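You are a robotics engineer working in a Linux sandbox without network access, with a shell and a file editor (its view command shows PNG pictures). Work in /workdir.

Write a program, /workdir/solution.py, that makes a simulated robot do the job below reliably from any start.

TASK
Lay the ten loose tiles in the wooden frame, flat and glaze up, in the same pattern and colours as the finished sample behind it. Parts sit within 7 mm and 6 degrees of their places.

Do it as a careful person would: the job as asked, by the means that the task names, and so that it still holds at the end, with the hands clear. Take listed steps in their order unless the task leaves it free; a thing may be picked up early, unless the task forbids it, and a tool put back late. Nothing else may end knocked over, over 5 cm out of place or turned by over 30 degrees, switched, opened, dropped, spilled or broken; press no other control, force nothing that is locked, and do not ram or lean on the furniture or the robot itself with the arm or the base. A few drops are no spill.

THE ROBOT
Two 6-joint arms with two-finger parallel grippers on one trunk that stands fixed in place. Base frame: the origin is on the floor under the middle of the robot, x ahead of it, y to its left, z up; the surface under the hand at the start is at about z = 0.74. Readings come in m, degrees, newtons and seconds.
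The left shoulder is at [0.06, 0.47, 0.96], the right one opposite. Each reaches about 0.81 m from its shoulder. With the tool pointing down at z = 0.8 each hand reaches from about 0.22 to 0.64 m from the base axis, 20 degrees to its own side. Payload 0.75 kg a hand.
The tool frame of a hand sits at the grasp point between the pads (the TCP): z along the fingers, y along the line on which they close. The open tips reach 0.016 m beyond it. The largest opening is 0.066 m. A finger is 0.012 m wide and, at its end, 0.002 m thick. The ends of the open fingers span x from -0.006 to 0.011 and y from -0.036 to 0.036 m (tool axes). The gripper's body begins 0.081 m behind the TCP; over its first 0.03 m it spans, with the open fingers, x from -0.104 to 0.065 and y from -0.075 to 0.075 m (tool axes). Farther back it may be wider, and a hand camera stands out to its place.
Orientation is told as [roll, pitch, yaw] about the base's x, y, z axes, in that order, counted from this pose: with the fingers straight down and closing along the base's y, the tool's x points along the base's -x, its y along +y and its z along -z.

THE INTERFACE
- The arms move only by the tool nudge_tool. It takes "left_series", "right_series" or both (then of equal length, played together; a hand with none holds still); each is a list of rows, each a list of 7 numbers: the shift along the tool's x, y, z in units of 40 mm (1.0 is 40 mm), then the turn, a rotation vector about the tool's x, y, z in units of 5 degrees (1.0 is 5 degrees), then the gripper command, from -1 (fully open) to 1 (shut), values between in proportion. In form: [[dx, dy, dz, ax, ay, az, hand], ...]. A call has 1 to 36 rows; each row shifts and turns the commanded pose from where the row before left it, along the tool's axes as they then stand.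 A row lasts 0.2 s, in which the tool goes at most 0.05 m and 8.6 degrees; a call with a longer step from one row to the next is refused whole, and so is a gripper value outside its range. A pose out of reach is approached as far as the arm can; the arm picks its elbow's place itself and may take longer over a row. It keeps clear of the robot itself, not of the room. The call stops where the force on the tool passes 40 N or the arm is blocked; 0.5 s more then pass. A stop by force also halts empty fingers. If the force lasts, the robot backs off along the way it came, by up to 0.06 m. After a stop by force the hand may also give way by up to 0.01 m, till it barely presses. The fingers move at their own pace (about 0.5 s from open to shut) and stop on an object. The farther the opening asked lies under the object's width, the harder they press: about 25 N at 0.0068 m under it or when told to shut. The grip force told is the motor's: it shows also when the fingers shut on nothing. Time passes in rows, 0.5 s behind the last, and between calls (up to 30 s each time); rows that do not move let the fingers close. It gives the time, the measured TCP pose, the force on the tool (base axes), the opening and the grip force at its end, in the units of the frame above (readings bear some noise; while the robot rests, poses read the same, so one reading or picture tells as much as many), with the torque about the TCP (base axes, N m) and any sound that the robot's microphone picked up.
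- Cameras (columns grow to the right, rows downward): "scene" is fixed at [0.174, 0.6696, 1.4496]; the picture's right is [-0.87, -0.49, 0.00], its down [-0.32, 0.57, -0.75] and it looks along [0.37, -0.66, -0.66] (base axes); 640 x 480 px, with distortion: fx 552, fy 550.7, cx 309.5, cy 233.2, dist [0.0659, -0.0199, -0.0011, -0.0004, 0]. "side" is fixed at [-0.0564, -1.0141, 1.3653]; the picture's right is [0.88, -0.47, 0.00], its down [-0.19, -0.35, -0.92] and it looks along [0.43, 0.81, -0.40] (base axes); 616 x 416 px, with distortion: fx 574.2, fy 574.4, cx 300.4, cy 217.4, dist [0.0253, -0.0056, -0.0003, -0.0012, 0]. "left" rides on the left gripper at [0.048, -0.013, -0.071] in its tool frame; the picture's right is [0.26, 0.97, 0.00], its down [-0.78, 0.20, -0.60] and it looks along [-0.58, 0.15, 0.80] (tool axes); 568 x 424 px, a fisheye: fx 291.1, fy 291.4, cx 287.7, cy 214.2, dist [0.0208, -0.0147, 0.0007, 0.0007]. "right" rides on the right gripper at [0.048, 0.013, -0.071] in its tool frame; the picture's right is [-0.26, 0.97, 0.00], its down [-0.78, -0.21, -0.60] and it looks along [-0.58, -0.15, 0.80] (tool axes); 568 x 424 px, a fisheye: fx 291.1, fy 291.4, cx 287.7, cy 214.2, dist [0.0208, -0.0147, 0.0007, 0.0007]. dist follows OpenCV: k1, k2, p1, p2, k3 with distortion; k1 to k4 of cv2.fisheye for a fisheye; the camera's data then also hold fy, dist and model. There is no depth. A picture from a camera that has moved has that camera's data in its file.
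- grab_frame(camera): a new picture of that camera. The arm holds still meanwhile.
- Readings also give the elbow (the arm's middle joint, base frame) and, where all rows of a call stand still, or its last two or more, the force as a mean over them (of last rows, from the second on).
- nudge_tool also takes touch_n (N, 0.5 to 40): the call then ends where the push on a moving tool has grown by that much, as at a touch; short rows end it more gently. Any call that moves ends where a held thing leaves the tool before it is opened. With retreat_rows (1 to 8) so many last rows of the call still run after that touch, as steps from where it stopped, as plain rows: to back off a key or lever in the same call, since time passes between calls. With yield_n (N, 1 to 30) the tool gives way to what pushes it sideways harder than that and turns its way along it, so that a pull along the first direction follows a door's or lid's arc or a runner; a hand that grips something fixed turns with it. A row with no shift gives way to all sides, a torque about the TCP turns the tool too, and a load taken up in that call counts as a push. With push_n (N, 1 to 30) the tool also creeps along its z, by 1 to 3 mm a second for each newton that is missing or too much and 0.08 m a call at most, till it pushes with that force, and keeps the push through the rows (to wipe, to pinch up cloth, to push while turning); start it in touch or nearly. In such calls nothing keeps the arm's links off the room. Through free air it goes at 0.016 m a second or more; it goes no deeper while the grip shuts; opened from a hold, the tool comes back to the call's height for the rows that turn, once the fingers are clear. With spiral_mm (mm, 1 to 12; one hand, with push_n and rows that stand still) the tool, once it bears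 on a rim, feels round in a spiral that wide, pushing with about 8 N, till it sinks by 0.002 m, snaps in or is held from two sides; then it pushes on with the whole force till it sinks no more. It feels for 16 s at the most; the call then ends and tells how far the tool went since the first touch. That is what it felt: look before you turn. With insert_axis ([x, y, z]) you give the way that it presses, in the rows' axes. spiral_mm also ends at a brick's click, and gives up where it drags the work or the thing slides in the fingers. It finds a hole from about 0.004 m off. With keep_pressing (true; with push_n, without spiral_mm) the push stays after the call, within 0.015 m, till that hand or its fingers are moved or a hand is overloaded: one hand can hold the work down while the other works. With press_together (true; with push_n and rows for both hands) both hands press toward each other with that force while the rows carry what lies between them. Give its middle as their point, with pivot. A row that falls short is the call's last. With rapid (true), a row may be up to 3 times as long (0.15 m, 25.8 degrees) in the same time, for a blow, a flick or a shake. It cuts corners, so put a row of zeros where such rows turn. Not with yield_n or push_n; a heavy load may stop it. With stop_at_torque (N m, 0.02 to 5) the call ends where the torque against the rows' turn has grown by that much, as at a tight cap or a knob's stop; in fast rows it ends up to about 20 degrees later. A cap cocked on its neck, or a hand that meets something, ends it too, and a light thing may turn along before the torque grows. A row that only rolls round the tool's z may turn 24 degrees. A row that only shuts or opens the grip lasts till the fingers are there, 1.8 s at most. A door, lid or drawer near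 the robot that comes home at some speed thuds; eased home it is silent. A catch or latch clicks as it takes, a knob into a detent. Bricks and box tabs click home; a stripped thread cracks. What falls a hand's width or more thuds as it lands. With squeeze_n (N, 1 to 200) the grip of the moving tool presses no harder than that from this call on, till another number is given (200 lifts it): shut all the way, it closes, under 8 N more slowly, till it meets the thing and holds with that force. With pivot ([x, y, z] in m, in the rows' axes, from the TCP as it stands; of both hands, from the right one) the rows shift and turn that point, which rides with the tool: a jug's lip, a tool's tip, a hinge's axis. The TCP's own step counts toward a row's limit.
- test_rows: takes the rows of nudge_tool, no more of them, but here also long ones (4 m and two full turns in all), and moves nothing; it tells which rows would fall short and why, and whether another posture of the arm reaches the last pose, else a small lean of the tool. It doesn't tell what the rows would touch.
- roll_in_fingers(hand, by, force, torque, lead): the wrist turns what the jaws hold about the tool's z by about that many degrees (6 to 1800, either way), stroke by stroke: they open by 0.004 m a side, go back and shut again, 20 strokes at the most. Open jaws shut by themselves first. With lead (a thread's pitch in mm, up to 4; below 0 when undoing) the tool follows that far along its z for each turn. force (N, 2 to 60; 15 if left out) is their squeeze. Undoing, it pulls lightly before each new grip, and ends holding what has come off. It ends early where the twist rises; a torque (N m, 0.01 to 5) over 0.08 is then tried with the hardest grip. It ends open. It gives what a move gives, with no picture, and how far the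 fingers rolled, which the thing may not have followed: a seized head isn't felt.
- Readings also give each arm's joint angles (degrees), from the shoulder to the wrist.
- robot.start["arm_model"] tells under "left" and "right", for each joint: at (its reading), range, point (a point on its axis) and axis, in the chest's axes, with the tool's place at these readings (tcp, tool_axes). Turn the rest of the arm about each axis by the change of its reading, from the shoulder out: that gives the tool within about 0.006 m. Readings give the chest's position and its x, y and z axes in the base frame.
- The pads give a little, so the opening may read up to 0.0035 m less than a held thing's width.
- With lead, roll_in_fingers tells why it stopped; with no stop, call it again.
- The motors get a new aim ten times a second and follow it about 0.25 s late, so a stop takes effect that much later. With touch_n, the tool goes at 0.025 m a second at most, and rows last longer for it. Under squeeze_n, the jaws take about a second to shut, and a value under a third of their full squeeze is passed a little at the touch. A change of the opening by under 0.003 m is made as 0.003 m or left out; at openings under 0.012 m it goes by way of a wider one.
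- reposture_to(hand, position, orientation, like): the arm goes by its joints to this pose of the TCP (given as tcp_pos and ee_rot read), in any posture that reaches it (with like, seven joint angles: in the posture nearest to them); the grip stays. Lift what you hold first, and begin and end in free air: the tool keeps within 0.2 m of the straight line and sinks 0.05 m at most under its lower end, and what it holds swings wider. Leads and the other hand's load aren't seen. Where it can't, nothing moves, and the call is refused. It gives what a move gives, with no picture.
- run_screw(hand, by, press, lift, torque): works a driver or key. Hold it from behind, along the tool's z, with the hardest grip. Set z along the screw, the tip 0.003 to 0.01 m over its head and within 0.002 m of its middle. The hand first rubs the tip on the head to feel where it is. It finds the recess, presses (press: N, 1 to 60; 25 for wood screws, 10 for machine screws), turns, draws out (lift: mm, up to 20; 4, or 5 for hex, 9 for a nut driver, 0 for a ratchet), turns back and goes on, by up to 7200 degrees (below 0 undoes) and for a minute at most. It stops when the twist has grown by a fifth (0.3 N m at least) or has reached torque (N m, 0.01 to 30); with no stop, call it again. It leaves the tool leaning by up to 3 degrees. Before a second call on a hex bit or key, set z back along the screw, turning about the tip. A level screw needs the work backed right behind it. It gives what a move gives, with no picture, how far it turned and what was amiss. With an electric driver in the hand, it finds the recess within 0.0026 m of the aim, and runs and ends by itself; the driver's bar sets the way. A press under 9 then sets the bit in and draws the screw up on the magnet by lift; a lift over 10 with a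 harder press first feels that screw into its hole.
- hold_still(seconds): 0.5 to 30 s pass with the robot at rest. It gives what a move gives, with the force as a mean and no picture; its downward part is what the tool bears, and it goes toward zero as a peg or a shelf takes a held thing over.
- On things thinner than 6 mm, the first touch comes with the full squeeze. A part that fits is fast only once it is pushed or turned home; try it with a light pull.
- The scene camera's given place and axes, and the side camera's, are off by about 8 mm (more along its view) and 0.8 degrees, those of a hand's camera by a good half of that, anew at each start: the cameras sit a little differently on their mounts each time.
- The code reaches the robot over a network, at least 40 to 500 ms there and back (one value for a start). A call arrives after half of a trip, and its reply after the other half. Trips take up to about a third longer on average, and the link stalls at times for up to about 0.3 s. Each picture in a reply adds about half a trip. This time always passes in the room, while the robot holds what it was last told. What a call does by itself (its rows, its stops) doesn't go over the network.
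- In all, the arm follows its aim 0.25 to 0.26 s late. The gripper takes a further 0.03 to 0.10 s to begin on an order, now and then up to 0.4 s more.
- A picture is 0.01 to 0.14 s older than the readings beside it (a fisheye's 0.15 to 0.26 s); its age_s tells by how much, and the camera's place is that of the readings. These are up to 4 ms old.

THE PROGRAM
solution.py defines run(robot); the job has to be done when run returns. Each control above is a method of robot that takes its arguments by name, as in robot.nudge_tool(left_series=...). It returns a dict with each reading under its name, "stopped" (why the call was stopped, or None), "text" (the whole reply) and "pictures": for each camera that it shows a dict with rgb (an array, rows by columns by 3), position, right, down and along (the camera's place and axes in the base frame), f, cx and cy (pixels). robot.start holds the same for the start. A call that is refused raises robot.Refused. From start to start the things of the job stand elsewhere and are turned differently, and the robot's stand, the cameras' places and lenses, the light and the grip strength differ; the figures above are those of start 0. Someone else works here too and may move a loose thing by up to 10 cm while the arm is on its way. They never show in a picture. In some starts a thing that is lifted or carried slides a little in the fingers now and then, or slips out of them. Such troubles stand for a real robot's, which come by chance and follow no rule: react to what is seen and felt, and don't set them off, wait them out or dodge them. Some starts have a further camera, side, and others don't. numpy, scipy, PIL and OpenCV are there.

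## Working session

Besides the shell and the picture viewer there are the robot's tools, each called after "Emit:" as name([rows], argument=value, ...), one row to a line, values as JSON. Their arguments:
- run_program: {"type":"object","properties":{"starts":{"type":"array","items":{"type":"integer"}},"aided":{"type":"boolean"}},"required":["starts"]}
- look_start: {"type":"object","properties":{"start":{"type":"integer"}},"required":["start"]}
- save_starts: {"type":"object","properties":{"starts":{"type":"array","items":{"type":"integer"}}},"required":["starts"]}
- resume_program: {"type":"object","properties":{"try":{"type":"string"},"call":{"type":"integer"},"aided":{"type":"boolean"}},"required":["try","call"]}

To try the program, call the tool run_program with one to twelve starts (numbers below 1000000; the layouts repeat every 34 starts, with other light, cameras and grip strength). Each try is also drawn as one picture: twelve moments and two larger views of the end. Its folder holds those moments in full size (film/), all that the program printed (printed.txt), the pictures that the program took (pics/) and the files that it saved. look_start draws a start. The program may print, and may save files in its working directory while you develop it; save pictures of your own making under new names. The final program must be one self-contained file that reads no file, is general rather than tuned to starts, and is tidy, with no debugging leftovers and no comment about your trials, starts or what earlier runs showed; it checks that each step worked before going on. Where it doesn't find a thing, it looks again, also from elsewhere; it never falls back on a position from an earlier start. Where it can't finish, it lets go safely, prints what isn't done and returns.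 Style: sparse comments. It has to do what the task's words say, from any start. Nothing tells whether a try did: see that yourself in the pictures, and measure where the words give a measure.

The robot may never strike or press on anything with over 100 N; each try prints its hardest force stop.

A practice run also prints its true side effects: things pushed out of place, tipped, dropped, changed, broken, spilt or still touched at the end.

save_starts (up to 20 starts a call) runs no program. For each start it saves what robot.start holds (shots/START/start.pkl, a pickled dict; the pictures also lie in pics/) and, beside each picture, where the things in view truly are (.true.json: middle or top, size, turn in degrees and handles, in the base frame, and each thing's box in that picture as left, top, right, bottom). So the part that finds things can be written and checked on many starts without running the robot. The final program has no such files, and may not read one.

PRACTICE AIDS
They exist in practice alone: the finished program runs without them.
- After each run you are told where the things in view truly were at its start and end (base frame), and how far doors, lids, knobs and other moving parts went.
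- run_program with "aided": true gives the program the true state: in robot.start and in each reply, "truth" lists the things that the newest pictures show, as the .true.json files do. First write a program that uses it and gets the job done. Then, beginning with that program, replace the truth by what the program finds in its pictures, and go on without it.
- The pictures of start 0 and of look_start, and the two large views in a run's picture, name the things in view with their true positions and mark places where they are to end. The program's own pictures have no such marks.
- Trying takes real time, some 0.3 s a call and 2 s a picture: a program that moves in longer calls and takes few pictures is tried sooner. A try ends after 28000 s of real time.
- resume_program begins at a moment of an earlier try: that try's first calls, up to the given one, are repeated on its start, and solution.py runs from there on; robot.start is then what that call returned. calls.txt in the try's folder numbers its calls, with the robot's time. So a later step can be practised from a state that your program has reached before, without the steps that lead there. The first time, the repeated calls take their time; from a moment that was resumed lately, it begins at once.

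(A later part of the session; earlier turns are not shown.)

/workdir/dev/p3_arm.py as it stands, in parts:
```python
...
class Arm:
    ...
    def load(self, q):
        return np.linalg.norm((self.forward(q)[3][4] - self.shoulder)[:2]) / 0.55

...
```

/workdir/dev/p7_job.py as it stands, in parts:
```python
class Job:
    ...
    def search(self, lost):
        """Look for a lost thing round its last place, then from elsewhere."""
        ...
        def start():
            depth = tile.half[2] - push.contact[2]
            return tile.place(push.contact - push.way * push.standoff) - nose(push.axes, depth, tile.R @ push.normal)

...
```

```bash
cd /workdir/dev && cat p7_job.py
```

```text
class Job:
    def __init__(self, robot):
        self.robot = robot
        self.arms = [Arm(robot, name) for name in ("left", "right")]
        self.cameras = [name for name in ("scene", "side") if name in robot.start["pictures"]]
        self.arm = self.world = self.plan = self.held = self.hold = None
        self.stirred, self.inspected = [], False

    def picture(self, camera):
        return View(self.robot.grab_frame(camera=camera)["pictures"][camera])

    def glance(self, camera):
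        """Look through a fixed camera."""
        view, world = self.picture(camera), self.world
        align(view, world.bodies, world.bodies, {view: full_root(0.014, DEG)}, ((30, 100), (6, 10), (3, 1)))
        return view if world.observe(view, full_root(0.003, 0.2 * DEG), []) else None

    def look(self, *watched, wide=False):
        """Look through the working hand's camera and bring the arm's model and the world up to date."""
        arm, world, tile = self.arm, self.world, self.held
        view = self.picture(arm.name)
        if tile and arm.gap < WIDTH - 0.01:
            self.let_slip()
            raise Upset("the tile slipped out")
        if wide:
            steady = [body for body in world.bodies if body is not tile]
            edges = align(view, steady, steady, {view: arm.sight(view)}, ((70, 300), (16, 30), (4, 1)))
            if edges and edges.fit.mean() > 0.3:
                arm.learn(edges.moved[view])
        root, held = arm.sight(view), None
        if tile:
            p, R, _ = arm.pose()
            tile.p, tile.R, tile.carrier = p + R @ self.hold[0], R @ self.hold[1], view
            held = tile, world.refit_held(view, tile, p, R[:, 1])
        for other in self.stirred:
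            world.refit(view, other)
        near = [body for body in world.bodies if any(np.linalg.norm(body.p - other.p) < 0.2 for other in self.stirred)]
        edges = world.observe(view, root, world.bodies if wide else [*watched, *near], held)
        self.stirred = []
        if edges:
            arm.learn(edges.moved[view], edges.narrow[view])
            if tile:
                (p, R, _), (eye, axes) = arm.pose(), arm.camera()
                Q = axes @ view.R.T
                self.hold = R.T @ (eye + Q @ (tile.p - view.p) - p), R.T @ Q @ tile.R
        else:
            arm.sight(view)
        world.review(view)
        for body in watched if arm.tip[2] > CARRY_Z - 0.015 else []:
            if body.shown < 3 or body.fit < 0.3:
                body.found = bool(world.refit(view, body) or world.refit(view, body, 0.015, 12 * DEG))
        if not all(body.found for body in (world.frame, *watched)):
            raise Upset("something has moved")
        return view if edges else None

    def let_slip(self):
        tile, self.held = self.held, None
        tile.p, tile.found, tile.carrier = self.arm.tip * LEVEL + UP * FLOOR_Z, False, None

    def travel(self, tip, R, opening=None):
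        """Rise, cross high enough over everything and come down to a pose."""
        arm, path = self.arm, None
        if arm.adrift:
            arm.anchor()
        boxes = self.world.boxes(self.held) if self.world else []
        points = hand_points(OPEN, 0.005)
        if self.held:
            points = np.vstack([points, self.hold[0] + self.held.corners @ self.hold[1].T])
        if opening is not None and arm.tip[2] < CARRY_Z - 0.012:
            self.rise()
        arm.grip = arm.grip if opening is None else opening
        for height in (CARRY_Z, 0.825, 0.86, 0.91):
            over = np.r_[tip[:2], max(tip[2], height)]
            if path and not arm.postures(over, R):
                break
            up = arm.line(arm.tip + UP * max(height - arm.tip[2], 0), 0.012)
            across = arm.route(over, R, up[-1])
            path = up + up[-1:] + across + (across[-1:] + arm.route(tip, R, across[-1], 0.015) if over[2] > tip[2] else [])
            if min(clearance(p + points @ Q.T, boxes) for p, Q, _ in map(arm.pose, across)) > 0.009:
                break
        arm.follow(path)

    def rise(self, back=np.zeros(3)):
        """Back off and lift the hand straight up to carrying height."""
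        arm = self.arm
        tip = arm.tip + back
        up = arm.line(tip) if back.any() else []
        arm.follow(up + [arm.approach(np.r_[tip[:2], z], arm.pose()[1], arm.q, [0, 1, 2])
                         for z in np.linspace(tip[2], max(CARRY_Z, tip[2]), 5)[1:]])

    def settle(self, point, R, offset=np.zeros(3), slack=0.001, free=True):
        """Bring a point that rides with the hand to a place: with the wrist if need be, then finely without it."""
        arm = self.arm
        p, Q, _ = arm.pose()
        twist = turn_of(R @ Q.T)
        if free and (abs(twist[2]) > DEG or np.linalg.norm(twist) > 2.5 * DEG or np.linalg.norm(point - Q @ offset - p) > 0.015):
            arm.follow(arm.route(point - R @ offset + UP * 0.004, R, arm.q, 0.01))
        for _ in range(2):
            p, Q, _ = arm.pose()
            if np.linalg.norm(point - Q @ offset - p) > slack:
                arm.follow(arm.line(point - Q @ offset), free)

    def park(self):
        if self.arm:
            self.travel(np.array([0.25, 0.45 * self.arm.side, 0.98]), TOOL_DOWN, None if self.held else OPEN)
            self.arm = None

    def use(self, arm):
        if arm is not self.arm:
            self.park()
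            self.arm = arm

    def visit(self, arm, spot, height, azimuth, lean):
        """Hold the open hand over a spot, or as near to it as the arm reaches."""
        self.use(arm)
        tip, R = np.r_[spot[:2], height], leaning(-arm.side * azimuth * DEG, lean * DEG)
        while arm.spare(tip, R) < 0.02:
            tip = tip + 0.01 * heading(bearing(arm.shoulder - tip))
        self.travel(tip, R, None if self.held else OPEN)

    def find_frame(self):
        """Find the frame through a fixed camera, or else through a hand's; all else is placed relative to it."""
        ahead = np.array([0.55, 0, 0])
        for self.arm in self.arms:
            self.park()
        for camera in self.cameras + self.arms:
            if camera in self.arms:
                self.visit(camera, ahead - [0.12, 0, 0], 0.95, 30, 20)
                view = self.picture(camera.name)
            else:
                view = self.picture(camera)
            frame = frame_in(view, ahead, 0.3)
            if frame and frame.fit > 0.4:
                align(view, [frame], [frame], {view: full_root(0.008, 0.8 * DEG), frame: flat_root(0.03, 3 * DEG)}, ((4, 1), (3, 1)))
                self.world = World(frame)
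                return self.world.take_stock(view)
        raise Stuck("the frame was not found")

    def calibrate(self, arm):
        """Learn an arm's errors from several views of the kit, and where its camera sees its fingers."""
        views = []
        for x, y, *stance in ((-0.09, 0.26, 0.92, 0, 0), (-0.07, 0.09, 0.88, 20, 30), (-0.06, 0.22, 0.84, 90, 35),
                              (-0.15, 0.2, 0.9, 30, 0), (-0.1, 0.3, 0.88, -30, 10)):
            self.visit(arm, self.world.frame.p + [x, y * arm.side, 0], *stance)
            if view := self.look(wide=True):
                self.world.take_stock(view)
                views.append(view)
            if len(views) > 2 and (tip := seen_tip(views, arm)) is not None:
                return arm.learn_tip(tip)
        raise Stuck("the %s hand could not be placed" % arm.name)

    def survey(self):
        """Calibrate both arms, find all tiles and read the sample."""
        world = self.world
        for arm in self.arms:
            self.calibrate(arm)
        more = itertools.product(((0.9, -30, 10), (0.86, 50, 25), (0.95, 0, -10)), (0.34, 0.18), self.arms)
        for camera in [*self.cameras, *more]:
            if len(world.readings) > 1 and world.pattern()[1] == 0:
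                break
            if camera in self.cameras:
                self.park()
                view = self.glance(camera)
            else:
                stance, y, arm = camera
                self.visit(arm, world.frame.p + [-0.06, y * arm.side, 0], *stance)
                view = self.look(wide=True)
            if view:
                world.take_stock(view)
        slots, doubts = world.pattern()
        if doubts > 2:
            raise Stuck("the tiles and the sample could not be matched")
        for slot in slots:
            slot.tile.paint(2.0 * (np.array(COLOURS) == slot.colour))
        world.tiles = world.bodies[1:]
        self.plan = Planner(world, self.arms, slots)

    def search(self, lost):
        """Look for a lost thing round its last place, then from elsewhere."""
        world = self.world
        near, far = sorted(self.arms, key=lambda arm: np.linalg.norm(arm.shoulder - lost.p))
        near, far = (self.arm, self.arm) if self.held else (near, far)
        looks = [(near, lost.p - [0.03, 0, 0], 0.9, 0, 5), (near, lost.p + [0, 0.05 * near.side, 0], 0.88, 70, 15),
                 (far, lost.p - [0.05, 0, 0], 0.92, 40, 20)]
        looks += [(arm, world.frame.p + [-0.08, y * arm.side, 0], 0.93, azimuth, 5)
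                  for azimuth in (0, 45) for arm in (near, far) for y in (0.1, 0.3)]
        for stance in looks:
            self.visit(*stance)
            if lost is world.frame:
                view = self.picture(self.arm.name)
                self.arm.sight(view)
                world.refind_frame(view)
            elif view := self.look():
                world.refind_tile(view, lost)
            if lost.found:
                return
        raise Stuck("the frame was lost" if lost is world.frame else "a %s tile was lost" % lost.colour)

    def hover(self, arm, tile, tip, R, opening):
        """Go over the place of a grasp or push and check that the tile is still as planned for."""
        before = tile.place(tile.corners)
        self.use(arm)
        self.travel(np.r_[tip[:2], max(CARRY_Z, tip[2] + 0.025)], R, opening)
        self.look(tile)
        if np.abs(tile.place(tile.corners) - before).max() > 0.005:
            raise Upset("the tile lies otherwise than thought")

    def pick(self, grasp):
        arm, tile = grasp.arm, grasp.tile
        self.hover(arm, tile, tile.place(grasp.point), tile.R @ grasp.axes, grasp.opening)
        tip, R = tile.place(grasp.point), tile.R @ grasp.axes
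        self.settle(tip + UP * 0.011, R, slack=0.0015)
        self.stirred = [tile]
        for _ in range(3):
            self.settle(tip, R, slack=0.0012, free=False)
            self.look(tile)
            tip, miss = tile.place(grasp.point), tile.place(grasp.point) - arm.tip
            if np.linalg.norm(miss) > 0.009:
                raise Upset("the fingers are not round the tile")
            if abs(miss[2]) < 0.0015 and np.linalg.norm(miss) < 0.003:
                break
        arm.fingers(0)
        if not WIDTH - 0.005 < arm.gap < WIDTH + 0.004:
            self.stirred = [tile]
            arm.fingers(grasp.opening)
            raise Upset("the grasp failed")
        p, R, _ = arm.pose()
        self.held, self.hold = tile, (R.T @ (tile.p - p) * [1, 0, 1], R.T @ tile.R)
        tile.carrier = None
        self.rise()
        self.look()

    def release_height(self, landing):
        """How far over its landing a tile has to be let go for the opening fingers to clear everything."""
        points = np.vstack([hand_points(WIDTH), hand_points(RELEASE)]) - self.hold[0]
        lifts = np.arange(0.002, 0.03, 0.0005)
        clear = clearance(landing.place + lifts[:, None, None] * UP + points @ landing.R.T, self.world.boxes(self.held)) > 0.0016
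        return lifts[clear].min(initial=lifts[-1])

    def set_down(self, slot):
        arm, tile, plan = self.arm, self.held, self.plan

        def aim(before=None):
            places, yaws, costs, lined = plan.spots(slot)
            costs = costs + (60 * np.linalg.norm(places - before.place, axis=1) if before else 0)
            landing = plan.landing(arm, tile, self.hold, (places, yaws, costs, lined), arm.pose()[1], 0 if before else 0.0015)
            if landing.cost == np.inf:
                raise Stuck("there is no place to set a tile down")
            return landing

        def miss(landing):
            p, R, _ = arm.pose()
            offsets = self.hold[0] + tile.corners @ self.hold[1].T
            return np.abs((p + offsets @ R.T - landing.place - (offsets - self.hold[0]) @ landing.R.T)[:, :2]).max()

        landing = aim()
        self.travel((landing.place - landing.R @ self.hold[0]) * LEVEL + UP * CARRY_Z, landing.R)
        self.look()
        landing = aim(landing)
        for hovering in (True, False):
            for _ in range(3):
                if miss(landing) > (0.03 if hovering else 0.004):
                    raise Upset("the tile is not over its place")
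                lift = self.release_height(plan.snug(arm, slot, landing, self.hold))
                self.settle(landing.place + UP * (max(lift + 0.004, THICK + 0.0035) if hovering else lift),
                            landing.R, self.hold[0], 0.0008, hovering)
                self.look()
                landing = aim(landing)
                if miss(landing) < (0.0014 if hovering else 0.002):
                    break
        for _ in range(2):
            snug = plan.snug(arm, slot, landing, self.hold)
            if np.abs(snug.place - tile.p)[:2].max() > 0.001:
                self.settle(snug.place + UP * self.release_height(snug), snug.R, self.hold[0], 0.0008, False)
                self.look()
        p, R, _ = arm.pose()
        tile.p, tile.R = p + R @ self.hold[0], R @ self.hold[1]
        self.world.lay(tile)
        self.held, self.stirred = None, [tile]
        arm.fingers(RELEASE)
        self.rise()
        self.look(tile)

    def push(self, push):
        arm, tile, frame = push.arm, push.tile, self.world.frame

        def start():
            depth = tile.half[2] - push.contact[2]
            return tile.place(push.contact - push.way * push.standoff) - nose(push.axes, depth, tile.R @ push.normal)

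        self.hover(arm, tile, start(), push.axes, 0)
        self.settle(start() + UP * 0.01, push.axes, slack=0.0015)
        self.settle(start(), push.axes, free=False)
        self.look(tile)
        self.stirred = [tile]
        if arm.tip[2] > start()[2] + 0.003:
            raise Upset("the fingers did not get down beside the tile")
        way, touch = tile.R @ push.way, tile.place(push.contact)
        length = max((frame.place(push.end) - touch) @ way, 0)
        for stage in np.linspace(0, length, int(length / 0.012) + 2)[1:].tolist() + [length]:
            p, R, _ = arm.pose()
            goal = touch + way * stage - nose(R, tile.half[2] - push.contact[2], tile.R @ push.normal)
            if (goal - p) @ way > 0.001:
                arm.follow(arm.line(goal, 0.004), False)
            if (goal - arm.tip) @ way > 0.007:
                break
        tile.p = tile.p + way * LEVEL * max(stage - (goal - arm.tip) @ way, 0)
        self.rise(-way * 0.003)
        self.look(tile)

    def recover(self):
        """Get the hand up and clear after an upset, and see how things stand."""
        arm = self.arm
        if self.held and arm.gap < WIDTH - 0.01:
            self.let_slip()
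        self.rise()
        if self.plan and self.world.frame.found:
            self.look()

    def advance(self, slot):
        self.plan.arm, self.inspected = self.arm, False
        slot.tries += 1
        if slot.tries > 30:
            raise Stuck("%s would not go in" % slot)
        move = self.plan.next_move(slot)
        if isinstance(move, Push):
            self.push(move)
        elif move:
            self.pick(move)
        elif self.world.seated(slot, *LOOSE):
            slot.done = True
        else:
            slot.tries += 3
            slot.tile.found = False

    def inspect(self):
        """Look the finished work over with both hands; it takes both views to tell a propped tile from a shifted one."""
        world, views = self.world, []
        for arm in sorted(self.arms, key=lambda arm: arm is not self.arm):
            self.visit(arm, world.frame.p + [-0.04, 0.05 * arm.side, 0], 0.87, 45, 25)
            self.stirred = list(world.tiles)
            views.append(self.look())
        if not all(views):
            raise Upset("the work could not be checked")
        align(views[0], world.bodies, world.bodies, {views[0]: full_root(0.001, 0.3 * DEG)}, ((5, 1), (3, 1)))
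        for tile in world.bodies[1:]:
            tile.found = bool(world.refit(views[1], tile, 0.004, 3 * DEG, views[0]))
        self.inspected = True

    def open_slots(self):
        for slot in self.plan.slots:
            bounds = LIMIT if slot.tries > 20 else LOOSE if slot.done or slot.tries > 5 else TIGHT
            slot.done = self.world.seated(slot, *bounds) and slot.tile is not self.held
        return [slot for slot in self.plan.slots if not slot.done]

    def step(self):
        """Do the next thing; False once all tiles have been seen in their places."""
        world = self.world
        if not self.plan:
            self.survey() if world else self.find_frame()
            return True
        slots = self.open_slots()
        lost = [body for body in (world.frame, *world.tiles) if not body.found]
        if lost and (lost[0] is world.frame or not self.held):
            self.search(lost[0])
        elif self.held:
            self.set_down(next(slot for slot in slots if slot.tile is self.held))
        elif slots:
            self.advance(min(slots, key=lambda slot: np.abs(world.frame.local(slot.tile.p)).max() > FRAME_OUT + 0.01))
        elif not self.inspected:
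            self.inspect()
        else:
            return False
        return True

    def work(self, step, tries):
        """Repeat a step until it says that it is through, recovering from upsets."""
        upset = False
        for _ in range(tries):
            try:
                if upset and self.arm:
                    self.recover()
                upset = False
                if not step():
                    return
            except (Upset, self.robot.Refused):
                upset = True
        raise Stuck("too many steps went wrong")

    def withdraw(self):
        """Set down anything held where the hand is and take the hand away."""
        if self.held:
            arm = self.arm
            middle = arm.tip + arm.pose()[1] @ self.hold[0]
            drop = self.world.support(self.held) - 0.003
            arm.follow(arm.line(arm.tip - UP * np.clip(drop, 0, middle[2] - BOARD_Z)), False)
            arm.fingers(RELEASE)
            self.held = None
        self.park()


def run(robot):
    job = Job(robot)
    try:
        job.work(job.step, 250)
        print("All tiles are laid.")
    except Stuck as trouble:
        left = [str(slot) for slot in job.open_slots()] if job.plan else ["all tiles"]
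        print("Stopped, as %s. Not laid: %s." % (trouble, "; ".join(left) or "none"))
    try:
        job.work(job.withdraw, 4)
    except Stuck:
        print("The hand could not be taken away.")
```

```bash
cd /workdir/dev && cat rr.py q2.py h1.py o_lim.py; ls /workdir; ls /workdir/*/ | head -80
```

```text
"""rr.py RUN side n...: condensed replies"""
import sys,re
for l in open('/workdir/runs/%s/replies.txt'%sys.argv[1]):
    if l.split()[0][1:] in sys.argv[3:]:
        parts=l.strip().split(' | '); s=sys.argv[2]
        print(parts[0][:60],*[p.replace(s+'_','') for p in parts[1:] if (p.startswith(s) or not p.startswith(('left','right','chest'))) and 'finger' not in p],sep=' | ')
import re,glob,numpy as np,collections
D=collections.defaultdict(list)
for f in sorted(glob.glob('/workdir/runs/0[12]*_start*/replies.txt')):
    run=f.split('/')[-2]
    for l in open(f):
        for s in('left','right'):
            if s+'_series' not in l: continue
            m=re.search(s+r'_joint angles: (\[.*?\])',l); F=re.search(s+r'_ft_force: (\[.*?\])',l)
            if m:
                q=eval(m.group(1)); F=eval(F.group(1))
                if q[1]>62: D[s].append((q[0],q[1],np.linalg.norm(F),run,l.split()[0]))
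for s in D:
    print(s)
    for lo in range(-10,70,4):
        X=[x for x in D[s] if lo<=x[0]<lo+4]
        if X:
            b=max(X,key=lambda x:x[1]); H=[x for x in X if x[2]>20]
            print(lo,len(X),'max',b[1],round(b[2]),b[3],b[4],'| hard',[(x[3][1:3]+x[3][9:],x[1],round(x[2])) for x in H[:5]])
import sys, time, traceback, pickle
sys.path.insert(0, '/workdir/dev')
from dbg import Rec, overlay, dump, undump
RESUME, CUT = None, 9999
_run = run
def run(robot):
    robot = Rec(robot); L = robot.log; S = {'n': 0, 'job': None}
    def name(t): return 'frame' if isinstance(t, Frame) else '%s%d' % (t.colour[0].upper(), t.cells) + ('#%d' % S['job'].world.tiles.index(t) if t in S['job'].world.tiles else '')
    def loc(t):
        w = S['job'].world
        s = '%s(%.1f,%.1f,%.1f y%.1f t%.1f%s fit%.2f/%d)' % (name(t), *(w.frame.local(t.p) * 1e3), (t.yaw - w.frame.yaw) / DEG, t.tilt / DEG, '' if t.flat else ' PROP', t.fit, t.shown)
        if not t.found: s += 'LOST'
        T = robot.truth or []
        fr = [x for x in T if x['name'] == 'wooden frame']
        if fr: S['fr'] = fr[0]
        c = [x for x in T if x['name'] == ('oblong tile' if getattr(t, 'cells', 0) == 2 else 'square tile')]
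        if c and 'fr' in S and t is not w.frame:
            F = Frame(S['fr']['centre'], wrap(S['fr']['yaw'] * DEG, np.pi / 2))
            x = min(c, key=lambda x: np.linalg.norm(F.local(np.array(x['centre'])) - w.frame.local(t.p)))
            d = (F.local(np.array(x['centre'])) - w.frame.local(t.p)) * 1e3
            s += ' true+(%.1f,%.1f,%.1f y%.1f t%.0f)' % (*d, wrap(x['yaw'] * DEG - F.yaw - t.yaw + w.frame.yaw, t.period) / DEG, x['tilt'])
        return s
    def wrapm(cls, k, before=None, after=None):
        f = getattr(cls, k)
        def g(self, *a, **kw):
            if before: before(self, *a, **kw)
            r = None
            try:
                r = f(self, *a, **kw); return r
            finally:
                if after: after(self, r, *a, **kw)
        setattr(cls, k, g)
    wrapm(Job, '__init__', after=lambda j, r, *a: S.update(job=j))
    def obs(w, e, view, *a, **k):
        S['n'] += 1; S['e'] = e
        overlay(view, e, 'v%03d.jpg' % robot.n)
    wrapm(World, 'observe', after=obs)
    def looked(j, r, *watched, **k):
        e = S.get('e')
        L('  look', j.arm.name[0], 'fit %.2f' % e.fit.mean() if e else 'NOFIT', 'tip', np.round(j.world.frame.local(j.arm.tip) * 1e3, 1), *[loc(t) for t in ([j.held] if j.held else []) + list(watched)])
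    def prelook(j, *w, **k): dump((j, w, k), 'l%03d.pkl' % (robot.n + 1), globals())
    def pic(j, v, c):
        with open('p%03d.pkl' % robot.n, 'wb') as f: pickle.dump((robot.last['pictures'][c], robot.truth, S.get('fr')), f)
    wrapm(Job, 'picture', after=pic)
    wrapm(Job, 'look', before=prelook, after=looked)
    mf = open('moves.txt', 'w')
    def pre(a, path, free=True): S['q0'] = a.q
    def post(a, r, path, free=True):
        r2 = lambda v: np.round(v, 2).tolist()
        print(robot.n, a.name[0], int(free), 'dq', r2((path[-1] - S['q0']) / DEG), 'miss', r2((a.q - path[-1]) / DEG), 'lag', r2((a.q - a.command) / DEG), 'mm', r2((a.tip - a.pose(path[-1])[0]) * 1e3), 'q5 %.0f' % (a.q[4] / DEG), file=mf, flush=True)
    wrapm(Arm, 'follow', before=pre, after=post)
    def mv(j, m):
        R = m.axes if isinstance(m, Push) else m.tile.R @ m.axes
        L('PUSH' if isinstance(m, Push) else 'PICK', m.arm.name, loc(m.tile), 'az%d lean%d' % (bearing(R[:, 2]) / DEG, np.arccos(-R[2, 2]) / DEG), 'cost', m.cost,
          *(['dir%d len%.1f' % (bearing(m.tile.R @ m.way) / DEG, np.linalg.norm(j.world.frame.place(m.end) - m.tile.place(m.contact)) * 1e3), 'at', m.contact * 1e3] if isinstance(m, Push) else ['pt', m.point * 1e3, 'open', m.opening * 1e3]))
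    wrapm(Job, 'pick', before=mv); wrapm(Job, 'push', before=mv)
    wrapm(Job, 'set_down', before=lambda j, s: L('SET', str(s), 'slot', s.middle * 1e3, 'hold', j.hold[0] * 1e3, 'gap', j.arm.gap * 1e3), after=lambda j, r, s: L('  misfit', np.array(j.world.misfit(s)) * [1e3, 1 / DEG]))
    wrapm(Job, 'release_height', after=lambda j, r, l: L('  landing', np.round(j.world.frame.local(l.place) * 1e3, 1), 'lift', r * 1e3, 'cost', l.cost))
    wrapm(Job, 'search', before=lambda j, t: L('SEARCH', loc(t)), after=lambda j, r, t: L('  ->', loc(t)))
    wrapm(Job, 'recover', before=lambda j: L('RECOVER'))
    wrapm(Job, 'inspect', after=lambda j, r: L('INSPECTED', *['\n   %s %s' % (np.round(np.array(j.world.misfit(s)) * [1e3, 1 / DEG], 1), loc(s.tile)) for s in j.plan.slots]))
    def surveyed(j, r):
        L('SURVEY', 'frame', j.world.frame.p * 1e3, j.world.frame.yaw / DEG, 'readings', len(j.world.readings), *['\n   ' + loc(t) + str(np.round(t.hues, 2)) for t in j.world.tiles])
        for a in j.arms: L(a.name, 'err', a.error[:6] / DEG, a.error[6:9] * 1e3, a.error[9:12] / DEG, a.error[12:] * 1e3)
        if j.plan: L(*['\n   %s <- %s' % (s, name(s.tile)) for s in j.plan.slots])
    wrapm(Job, 'survey', after=surveyed)
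    wrapm(World, 'take_stock', after=lambda w, r, v: L('  stock', len(w.bodies) - 1, 'of', len(w.sighted), 'readings', len(w.readings)))
    def snap(j, slot): dump((j, slot), 's%03d.pkl' % robot.n, globals())
    wrapm(Job, 'advance', before=snap)
    Upset.__init__ = lambda s, *a: (Exception.__init__(s, *a), L('UPSET', *a))[0]
    Stuck.__init__ = lambda s, *a: (Exception.__init__(s, *a), L('STUCK', *a))[0]
    t0 = time.process_time()
    if RESUME:
        old = undump('/workdir/runs/%s/s%03d.pkl' % RESUME[:2], globals(), robot)[0]; robot.n = RESUME[1]
        def init(j, r): j.__dict__.update(old.__dict__); S['job'] = j
        Job.__init__ = init
    def cut(j, s):
        if robot.n > CUT: raise Stuck('cut')
    wrapm(Job, 'advance', before=cut)
    try:
        _run(robot)
    except Exception:
        L(traceback.format_exc()); print(traceback.format_exc()[-600:])
    L('END cpu', time.process_time() - t0)
    print('calls', robot.n, 'clock', robot.clock)
def run(robot):
    job = Job(robot)
    for job.arm in job.arms: job.park()
    for arm in job.arms:
        job.use(arm)
        for q1 in (-10, 7, 25, 45):
            q = np.array([q1, 58, 20, 0, 50, 0]) * DEG
            out = []
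            try:
                if arm.adrift: arm.anchor()
                arm.send(list(np.linspace(arm.q, q, 16)[1:]))
                for c in (62, 64, 65.5, 67, 68.5, 69.8):
                    q[1] = c * DEG; arm.send([q.copy()] * 2)
                    F = np.linalg.norm(arm.state[arm.name + '_ft_force']); out.append('%.1f(%.0f)' % (arm.q[1] / DEG, F))
                    if F > 22: break
                q[1] = 58 * DEG; arm.send([q.copy()] * 2)
            except Upset as e: out.append(str(e)[:40])
            print(arm.name[0], q1, *out, 'z %.2f' % arm.tip[2])
    job.park()
__pycache__
dev
pics
runs
shots
solution.py
start0
view
/workdir/__pycache__/:
solution.cpython-313.pyc

/workdir/dev/:
__pycache__
b.sh
build.sh
cal1.py
cal2.py
cal3.py
cal4.py
chk1.py
chk2.py
chk3.py
col.py
d1.py
d2.py
d3.py
d4.py
d5.py
dbg.py
disc.pkl
drift.py
e1.py
e2.py
e3.py
e4.py
e5.py
e6.py
e7.py
ed.py
ev.py
fallback_021.py
fing.py
fm.py
fr.pkl
fr1.py
fr2.py
fr3.py
h1.py
ins.py
kin.py
lagT.py
lagT2.py
lagq.py
lib.py
mkviews.py
mont.py
o.py
o_lim.py
o_prop.py
old
p1_base.py
p2_vision.py
p3_arm.py
p4_find.py
p5_world.py
p6_plan.py
p7_job.py
pf.pkl
pf.py
pf2.py
pf3.py
poses.pkl
q2.py
reach.py
rp.py
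rp_a0.pkl
rp_a1.pkl
rp_base.pkl
rp_m1.pkl
rp_m2.pkl
rp_m3_0.05.pkl
rp_m3_0.1.pkl
rp_m3_0.2.pkl
rp_m4.pkl
rp_m5.pkl
rp_m5p.pkl
rp_m6.pkl
rp_m6p.pkl
```

```bash
cd /workdir/dev && python3 - <<'E'
import re,numpy as np
run='022_start59'
R={}
for l in open('/workdir/runs/%s/replies.txt'%run):
    if 'right_series' not in l: continue
    m=re.search(r'right_joint angles: (\[.*?\])',l); F=re.search(r'right_ft_force: (\[.*?\])',l); P=re.search(r'right_tcp_pos: (\[.*?\])',l); Rr=re.search(r'right_ee_rot: (\[.*?\])',l)
    if m: R[int(l.split()[0][1:])]=(eval(m.group(1)),eval(F.group(1)),eval(P.group(1)),eval(Rr.group(1)))
k=0
for l in open('/workdir/runs/%s/moves.txt'%run):
    n=int(l.split()[0])
    if l.split()[1]=='r' and n in R and R[n][0][1]>60:
        lag=eval(re.search(r'lag (\[.*?\])',l).group(1)); miss=eval(re.search(r'miss (\[.*?\])',l).group(1))
        q,F,P,Rr=R[n]
        print(n,l.split()[2],q,'lag',lag[:3],'F',F,'P',P)
        k+=1
        if k>60: break
E
python3 - <<'E'
import pickle
for s in (0,):
    import glob
    f=glob.glob('/workdir/shots/*/start.pkl')[0]
    d=pickle.load(open(f,'rb')); print(f, d['arm_model']['right'])
E
```

```text
163 1 [34.9, 60.8, 0.0, 48.5, 40.7, 48.1, -75.0] lag [0.02, 0.69, 0.5] F [-9.1, -5.3, 1.4] P [0.5478, -0.0111, 0.8049]
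164 1 [35.0, 61.0, 0.0, 48.7, 40.8, 47.8, -75.0] lag [-0.29, 0.65, 0.05] F [-4.0, -2.8, 0.5] P [0.547, -0.0114, 0.801]
165 1 [35.0, 60.9, 0.0, 48.7, 40.7, 48.1, -74.5] lag [-0.35, 2.83, -0.2] F [0.6, -0.2, -5.2] P [0.5461, -0.0114, 0.8017]
167 0 [35.2, 62.5, 0.0, 47.7, 41.0, 47.9, -75.2] lag [-0.26, 0.58, 0.78] F [-8.0, -6.1, 0.5] P [0.5451, -0.0089, 0.7904]
168 0 [35.2, 61.9, 0.0, 48.9, 41.0, 47.5, -75.2] lag [0.16, 2.25, 0.88] F [10.8, 8.9, -5.6] P [0.5435, -0.0106, 0.7903]
170 0 [35.1, 61.9, 0.0, 49.1, 41.3, 47.2, -75.6] lag [0.15, 0.21, 1.48] F [-6.6, -3.9, 0.3] P [0.5441, -0.0112, 0.7902]
171 0 [35.0, 62.5, 0.0, 48.1, 41.3, 47.7, -75.1] lag [0.09, 0.52, 0.94] F [-9.1, -6.4, 0.7] P [0.5456, -0.0104, 0.7897]
230 1 [51.0, 65.0, 0.0, 40.4, 134.1, -56.6, -107.9] lag [0.19, 0.24, 1.76] F [-7.6, -9.8, 1.9] P [0.5694, -0.0314, 0.8123]
232 1 [50.5, 68.0, 0.0, 37.4, 133.4, -57.2, -106.6] lag [0.17, 0.61, 0.86] F [-7.2, -9.6, 2.5] P [0.5759, -0.0354, 0.7979]
233 1 [50.7, 67.9, 0.0, 36.2, 133.3, -57.2, -106.7] lag [-0.22, -0.15, 0.46] F [-10.6, -13.8, 4.4] P [0.5779, -0.0308, 0.806]
234 1 [50.8, 68.2, 0.0, 37.8, 133.4, -57.2, -106.7] lag [-0.15, -0.42, 0.87] F [-9.7, -12.7, 5.4] P [0.5723, -0.0342, 0.7933]
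236 1 [50.8, 68.1, 0.0, 37.6, 133.3, -57.0, -106.6] lag [-0.15, -0.64, 1.64] F [-9.0, -11.1, 3.4] P [0.5734, -0.0324, 0.7955]
237 1 [50.9, 68.1, 0.0, 37.5, 133.3, -56.9, -106.6] lag [-0.13, -0.73, 1.57] F [-5.8, -8.7, 3.4] P [0.5736, -0.0321, 0.7957]
239 0 [50.9, 68.0, 0.0, 36.7, 133.3, -57.0, -106.4] lag [-0.1, -1.68, 1.47] F [-15.9, -20.0, 7.8] P [0.5755, -0.03, 0.8019]
240 0 [50.9, 68.3, 0.0, 37.7, 133.0, -56.3, -105.7] lag [-0.1, -2.49, 2.51] F [-7.4, -9.7, 7.6] P [0.5741, -0.0314, 0.794]
242 0 [50.8, 68.3, 0.0, 38.3, 132.9, -56.1, -105.7] lag [0.16, -2.81, 3.12] F [-9.8, -10.2, 7.7] P [0.5735, -0.033, 0.7902]
245 1 [50.8, 65.0, 0.0, 40.9, 133.1, -57.4, -106.5] lag [0.21, 2.34, 0.55] F [8.1, 10.0, -4.3] P [0.5707, -0.0375, 0.8104]
276 0 [39.7, 61.6, 0.0, 54.6, -12.6, 10.8, 12.7] lag [0.34, 0.32, 0.87] F [-7.8, -6.6, 3.3] P [0.6207, -0.016, 0.7985]
277 0 [39.1, 63.6, 0.0, 51.2, -11.7, 10.8, 11.7] lag [0.39, 0.25, 0.95] F [-8.3, -7.3, 3.6] P [0.6312, -0.0146, 0.7996]
278 0 [39.2, 63.7, 0.0, 51.0, -12.6, 10.6, 12.7] lag [0.49, 0.28, 0.97] F [-9.3, -6.9, 5.9] P [0.6317, -0.0143, 0.7995]
290 1 [44.7, 65.3, 0.0, 39.2, -46.1, 44.6, 67.8] lag [-0.07, 0.37, 1.01] F [-7.9, -8.3, 1.0] P [0.6293, -0.0484, 0.8261]
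292 1 [44.7, 67.1, 0.0, 39.2, -46.7, 42.4, 68.9] lag [-0.12, 0.68, -0.19] F [1.0, 1.5, 0.0] P [0.6285, -0.0447, 0.8081]
293 1 [44.7, 67.1, 0.0, 39.4, -47.6, 42.0, 69.8] lag [0.19, 0.35, 1.01] F [-5.3, -5.1, 2.8] P [0.6302, -0.0453, 0.8085]
294 1 [44.7, 67.3, 0.0, 40.1, -47.9, 41.9, 70.5] lag [-0.15, 0.59, 0.61] F [1.3, 1.0, 0.3] P [0.6281, -0.0475, 0.8011]
296 1 [44.7, 66.9, 0.0, 39.9, -47.6, 42.1, 69.7] lag [-0.26, 2.43, 1.17] F [1.1, 0.5, -4.6] P [0.6291, -0.0466, 0.8071]
297 1 [44.7, 67.6, 0.0, 38.7, -47.4, 42.1, 69.2] lag [-0.28, 0.81, 0.3] F [-4.7, -4.6, 1.7] P [0.6305, -0.0446, 0.8061]
299 1 [44.7, 67.3, 0.0, 39.2, -47.4, 42.2, 69.4] lag [-0.28, 2.92, -0.38] F [9.9, 10.2, -4.9] P [0.6296, -0.0457, 0.8062]
300 1 [44.8, 67.3, 0.0, 39.2, -47.4, 42.2, 69.5] lag [-0.24, 2.97, -0.45] F [7.8, 7.5, -4.6] P [0.6289, -0.045, 0.8066]
302 0 [44.8, 67.6, 0.0, 39.5, -47.8, 42.0, 69.9] lag [-0.23, 0.55, 1.03] F [-7.0, -5.5, 2.2] P [0.6282, -0.0457, 0.8011]
303 0 [44.9, 67.5, 0.0, 38.3, -47.5, 42.2, 69.5] lag [-0.16, 0.27, 0.14] F [-11.9, -11.6, 6.0] P [0.6302, -0.042, 0.8102]
305 0 [44.9, 67.7, 0.0, 38.5, -47.4, 42.3, 69.7] lag [0.15, -0.13, -0.31] F [-4.1, -4.5, 4.9] P [0.6291, -0.0434, 0.8059]
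306 0 [44.8, 67.5, 0.0, 38.0, -47.1, 42.4, 69.1] lag [0.18, -0.79, 0.03] F [-16.0, -16.4, 7.2] P [0.6306, -0.042, 0.8114]
308 0 [44.6, 67.8, 0.0, 39.8, -47.4, 41.7, 69.6] lag [0.07, -1.12, 1.14] F [-12.4, -12.8, 6.3] P [0.6279, -0.0471, 0.797]
309 0 [44.7, 67.1, 0.0, 39.4, -47.2, 42.0, 69.5] lag [-0.22, 2.23, 0.53] F [10.1, 11.4, -6.0] P [0.6296, -0.0452, 0.8076]
311 0 [44.3, 67.5, 0.0, 38.5, -47.5, 42.1, 69.6] lag [0.0, 0.0, 0.74] F [-11.2, -10.8, 4.3] P [0.6344, -0.048, 0.8092]
312 0 [44.3, 67.6, 0.0, 38.3, -47.7, 41.9, 70.0] lag [-0.29, -0.72, 0.88] F [-8.3, -9.7, 5.9] P [0.6346, -0.0467, 0.8098]
314 0 [44.5, 67.9, 0.0, 39.5, -47.6, 41.9, 70.3] lag [-0.15, -1.06, 0.93] F [-3.7, -4.8, 4.6] P [0.6294, -0.0481, 0.798]
315 0 [44.5, 67.6, 0.0, 38.6, -47.3, 42.2, 69.4] lag [0.21, -1.61, 0.67] F [-18.3, -17.4, 9.0] P [0.6322, -0.0463, 0.8069]
318 1 [44.5, 64.5, 0.0, 41.1, -47.7, 42.3, 69.9] lag [0.2, 2.49, 0.09] F [4.5, 3.8, -3.8] P [0.6315, -0.0484, 0.8283]
342 1 [6.5, 62.4, 0.0, 44.4, 48.6, 63.9, -94.2] lag [0.15, 0.09, 1.12] F [-0.9, 0.5, 0.5] P [0.6713, -0.2646, 0.8204]
344 1 [6.5, 65.2, 0.0, 38.9, 49.2, 64.6, -94.9] lag [0.15, -2.71, 0.53] F [-30.7, -4.4, 10.8] P [0.6828, -0.2613, 0.8234]
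345 1 [6.4, 65.1, 0.0, 38.5, 49.2, 64.8, -95.4] lag [0.0, 0.0, 0.0] F [5.5, 0.9, 1.0] P [0.6845, -0.2617, 0.8275]
346 1 [6.4, 65.1, 0.0, 38.6, 49.2, 64.8, -95.4] lag [0.0, -0.02, 0.09] F [4.8, 0.1, 0.3] P [0.6843, -0.2617, 0.8272]
381 1 [8.0, 63.6, 0.0, 40.1, 42.2, 65.0, -88.0] lag [0.01, 0.8, -0.03] F [2.1, 0.6, 1.4] P [0.6739, -0.261, 0.8193]
383 1 [8.5, 65.7, 0.0, 40.6, 43.1, 62.3, -89.4] lag [-0.17, 0.05, -0.4] F [-5.1, -1.1, 3.8] P [0.6742, -0.2564, 0.7955]
384 1 [8.5, 65.4, 0.0, 40.0, 43.2, 62.0, -89.8] lag [0.17, -1.31, 0.21] F [-24.1, -3.1, 7.6] P [0.678, -0.2555, 0.802]
385 1 [8.5, 65.7, 0.0, 41.4, 43.3, 61.8, -90.0] lag [0.17, -1.52, 0.56] F [-25.0, -3.7, 7.8] P [0.6726, -0.2569, 0.7904]
386 0 [8.5, 65.5, 0.0, 39.9, 43.5, 61.6, -90.0] lag [0.21, -3.79, 1.28] F [-36.1, -5.5, 13.2] P [0.6796, -0.2555, 0.8022]
387 0 [8.5, 64.9, 0.0, 40.2, 43.8, 61.5, -90.4] lag [0.29, -4.1, 1.72] F [-8.6, -1.6, 1.3] P [0.6808, -0.2547, 0.8086]
393 1 [6.9, 62.8, 0.0, 44.8, 51.2, 60.6, -96.8] lag [0.28, -4.41, 1.69] F [-10.1, -0.6, 1.6] P [0.6798, -0.2587, 0.82]
394 1 [6.9, 63.3, 0.0, 45.0, 51.2, 60.7, -96.7] lag [0.32, -4.45, 1.48] F [-10.9, -1.2, 2.1] P [0.6775, -0.259, 0.8132]
395 1 [6.8, 63.7, 0.0, 44.9, 51.1, 60.6, -96.4] lag [0.36, -4.47, 1.39] F [-7.0, -0.2, 1.7] P [0.6775, -0.2593, 0.8092]
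396 0 [6.8, 65.1, 0.0, 44.1, 51.0, 60.5, -96.4] lag [0.4, -4.76, 1.86] F [-5.8, -0.4, 1.9] P [0.6769, -0.2598, 0.7979]
397 0 [6.8, 65.0, 0.0, 43.7, 51.2, 60.5, -96.6] lag [0.35, -4.42, 1.84] F [-9.4, -1.0, 2.3] P [0.6792, -0.26, 0.802]
401 1 [8.6, 60.2, 0.0, 41.4, 42.3, 63.9, -87.7] lag [0.13, -4.27, 0.99] F [4.8, 0.3, 1.0] P [0.6775, -0.2539, 0.8489]
403 1 [8.4, 63.2, 0.0, 41.9, 43.6, 61.4, -90.2] lag [0.25, -4.6, 1.79] F [-10.3, -1.7, 1.6] P [0.6791, -0.2562, 0.8166]
404 1 [8.4, 64.0, 0.0, 41.3, 43.5, 61.3, -90.2] lag [0.24, -4.39, 1.25] F [-5.6, -0.5, 1.9] P [0.6795, -0.2567, 0.811]
405 1 [8.6, 64.2, 0.0, 42.7, 43.4, 61.2, -90.1] lag [0.09, -4.54, 1.72] F [-9.2, -0.9, 1.4] P [0.6729, -0.2558, 0.8001]
406 0 [8.6, 65.5, 0.0, 40.6, 43.4, 61.1, -90.0] lag [0.4, -4.96, 1.8] F [-13.0, -0.8, 3.3] P [0.6785, -0.2552, 0.7989]
407 0 [8.5, 65.4, 0.0, 40.2, 43.3, 61.3, -89.7] lag [0.44, -4.53, 1.15] F [-11.9, -1.1, 2.0] P [0.6798, -0.2557, 0.8015]
409 1 [8.5, 60.2, 0.0, 41.7, 43.2, 61.5, -89.5] lag [0.39, -2.23, 0.44] F [12.1, 2.0, -2.3] P [0.6857, -0.2549, 0.8508]
/workdir/shots/3/start.pkl {'at': [39.46, 2.81, 0.0, 82.07, -0.05, 96.02, 39.34], 'range': [[-175.0, 175.0], [-104.0, 70.0], [0.0, 0.0], [2.0, 178.0], [-175.0, 175.0], [-105.0, 126.0], [-175.0, 175.0]], 'point': [[0.06, -0.47, -0.0481], [0.06, -0.47, 0.0], [0.06, -0.47, 0.0], [0.1173, -0.4228, 0.2967], [0.2711, -0.2962, 0.3146], [0.348, -0.233, 0.3235], [0.3468, -0.2341, 0.2188]], 'axis': [[0.0, 0.0, 1.0], [-0.6355, 0.7721, 0.0], [0.0, 0.0, 0.0], [-0.6355, 0.7721, 0.0], [0.769, 0.633, 0.0893], [-0.6354, 0.7721, -0.0009], [-0.0115, -0.0107, -0.9999]], 'slides': [False, False, False, False, False, False, False], 'tcp': [0.3458, -0.2351, 0.1238], 'tool_axes': [[-0.9999, -0.001, 0.0107], [-0.0012, 0.9999, -0.0106], [-0.0107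, -0.0107, -0.9999]]}
```

```bash
cd /workdir/runs && for d in 023_*; do echo $d; cat $d/printed.txt; done; ls 022_start59 | head -20; ls 022_start59/film
```

```text
023_start39
l -10 62.0(13) 63.4(2) 66.1(11) 67.4(3) 67.5(10) 67.8(26) stopped in row 4 (left hand): the force  z 0.83
l 7 61.3(10) 62.6(5) 63.9(6) 65.6(6) 67.2(4) 67.1(12) stopped in row 3 (left hand): the force  z 0.81
l 25 62.9(9) 64.8(12) 66.1(7) 65.9(5) 65.3(27) z 0.97
l 45 64.9(5) 64.9(4) 64.8(20) 64.7(21) 65.9(15) 65.9(22) stopped in row 5 (left hand): the force  z 0.85
Traceback (most recent call last):
  File "solution.py", line 1842, in run
    job.use(arm)
    ~~~~~~~^^^^^
  File "solution.py", line 1532, in use
    self.park()
    ~~~~~~~~~^^
  File "solution.py", line 1527, in park
    self.travel(np.array([0.25, 0.45 * self.arm.side, 0.98]), TOOL_DOWN, None if self.held else OPEN)
    ~~~~~~~~~~~^^^^^^^^^^^^^^^^^^^^^^^^^^^^^^^^^^^^^^^^^^^^^^^^^^^^^^^^^^^^^^^^^^^^^^^^^^^^^^^^^^^^^^
  File "solution.py", line 1503, in travel
    arm.follow(path)
    ~~~~~~~~~~^^^^^^
  File "solution.py", line 674, in follow
    self.send(commands + commands[-1:])
    ~~~~~~~~~^^^^^^^^^^^^^^^^^^^^^^^^^^
  File "solution.py", line 642, in send
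    raise Upset(self.state["stopped"] or "the arm fell short")
<run_path>.Upset: stopped in row 5 (left hand): the force on the tool passed its limit at 40 N (the readings are from after the stop); the commanded pose is now the measured one
023_start48
l -10 60.4(3) 62.7(3) 64.4(4) 65.7(12) 67.6(7) 69.0(4) z 0.96
l 7 61.9(2) 64.7(3) 66.7(9) 69.4(3) 68.4(12) 70.5(1) z 0.95
l 25 62.1(9) 64.5(4) 67.0(2) 69.6(6) 70.5(3) 70.1(10) z 0.96
l 45 63.2(3) 65.3(5) 68.5(6) 69.6(1) 72.2(4) 71.1(5) z 0.96
r -10 61.9(7) 63.0(3) 65.3(11) 65.9(2) 68.7(13) 70.3(2) z 0.96
r 7 61.4(2) 63.5(3) 66.0(9) 68.3(3) 70.0(8) 69.2(2) z 0.96
r 25 61.8(2) 65.2(3) 66.4(2) 70.0(2) 68.8(5) 70.4(9) z 0.96
r 45 61.1(2) 63.8(8) 66.2(3) 67.7(4) 68.3(3) 69.5(6) z 0.97
023_start59
l -10 64.7(1) 64.9(10) 66.5(2) 67.1(6) 67.9(5) 70.3(1) z 0.96
l 7 62.1(2) 66.6(1) 66.6(9) 66.8(7) 68.4(5) 70.0(10) z 0.95
l 25 63.3(1) 64.6(9) 66.5(3) 68.5(2) 70.0(3) 70.4(10) z 0.96
l 45 61.1(11) 64.8(4) 66.3(3) 67.8(3) 67.8(11) 70.1(4) z 0.96
r -10 stopped in row 2 (right hand): the force z 0.97
r 7 stopped in row 4 (right hand): the force z 0.92
r 25 stopped in row 15 (right hand): the forc z 0.94
r 45 stopped in row 7 (right hand): the force z 0.93
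Traceback (most recent call last):
  File "solution.py", line 1856, in run
    job.park()
    ~~~~~~~~^^
  File "solution.py", line 1527, in park
    self.travel(np.array([0.25, 0.45 * self.arm.side, 0.98]), TOOL_DOWN, None if self.held else OPEN)
    ~~~~~~~~~~~^^^^^^^^^^^^^^^^^^^^^^^^^^^^^^^^^^^^^^^^^^^^^^^^^^^^^^^^^^^^^^^^^^^^^^^^^^^^^^^^^^^^^^
  File "solution.py", line 1503, in travel
    arm.follow(path)
    ~~~~~~~~~~^^^^^^
  File "solution.py", line 674, in follow
    self.send(commands + commands[-1:])
    ~~~~~~~~~^^^^^^^^^^^^^^^^^^^^^^^^^^
  File "solution.py", line 642, in send
    raise Upset(self.state["stopped"] or "the arm fell short")
<run_path>.Upset: stopped in row 5 (right hand): the force on the tool passed its limit at 40 N (the readings are from after the stop); the commanded pose is now the measured one
calls.txt
film
film.png
l007.pkl
l009.pkl
l011.pkl
l014.pkl
l016.pkl
l018.pkl
l021.pkl
l026.pkl
l029.pkl
l031.pkl
l035.pkl
l037.pkl
l040.pkl
l043.pkl
l045.pkl
l050.pkl
l055.pkl
00_0s.png
01_40s.png
02_78s.png
03_113s.png
04_162s.png
05_229s.png
06_287s.png
07_394s.png
08_541s.png
09_670s.png
10_784s.png
11_890s.png
```

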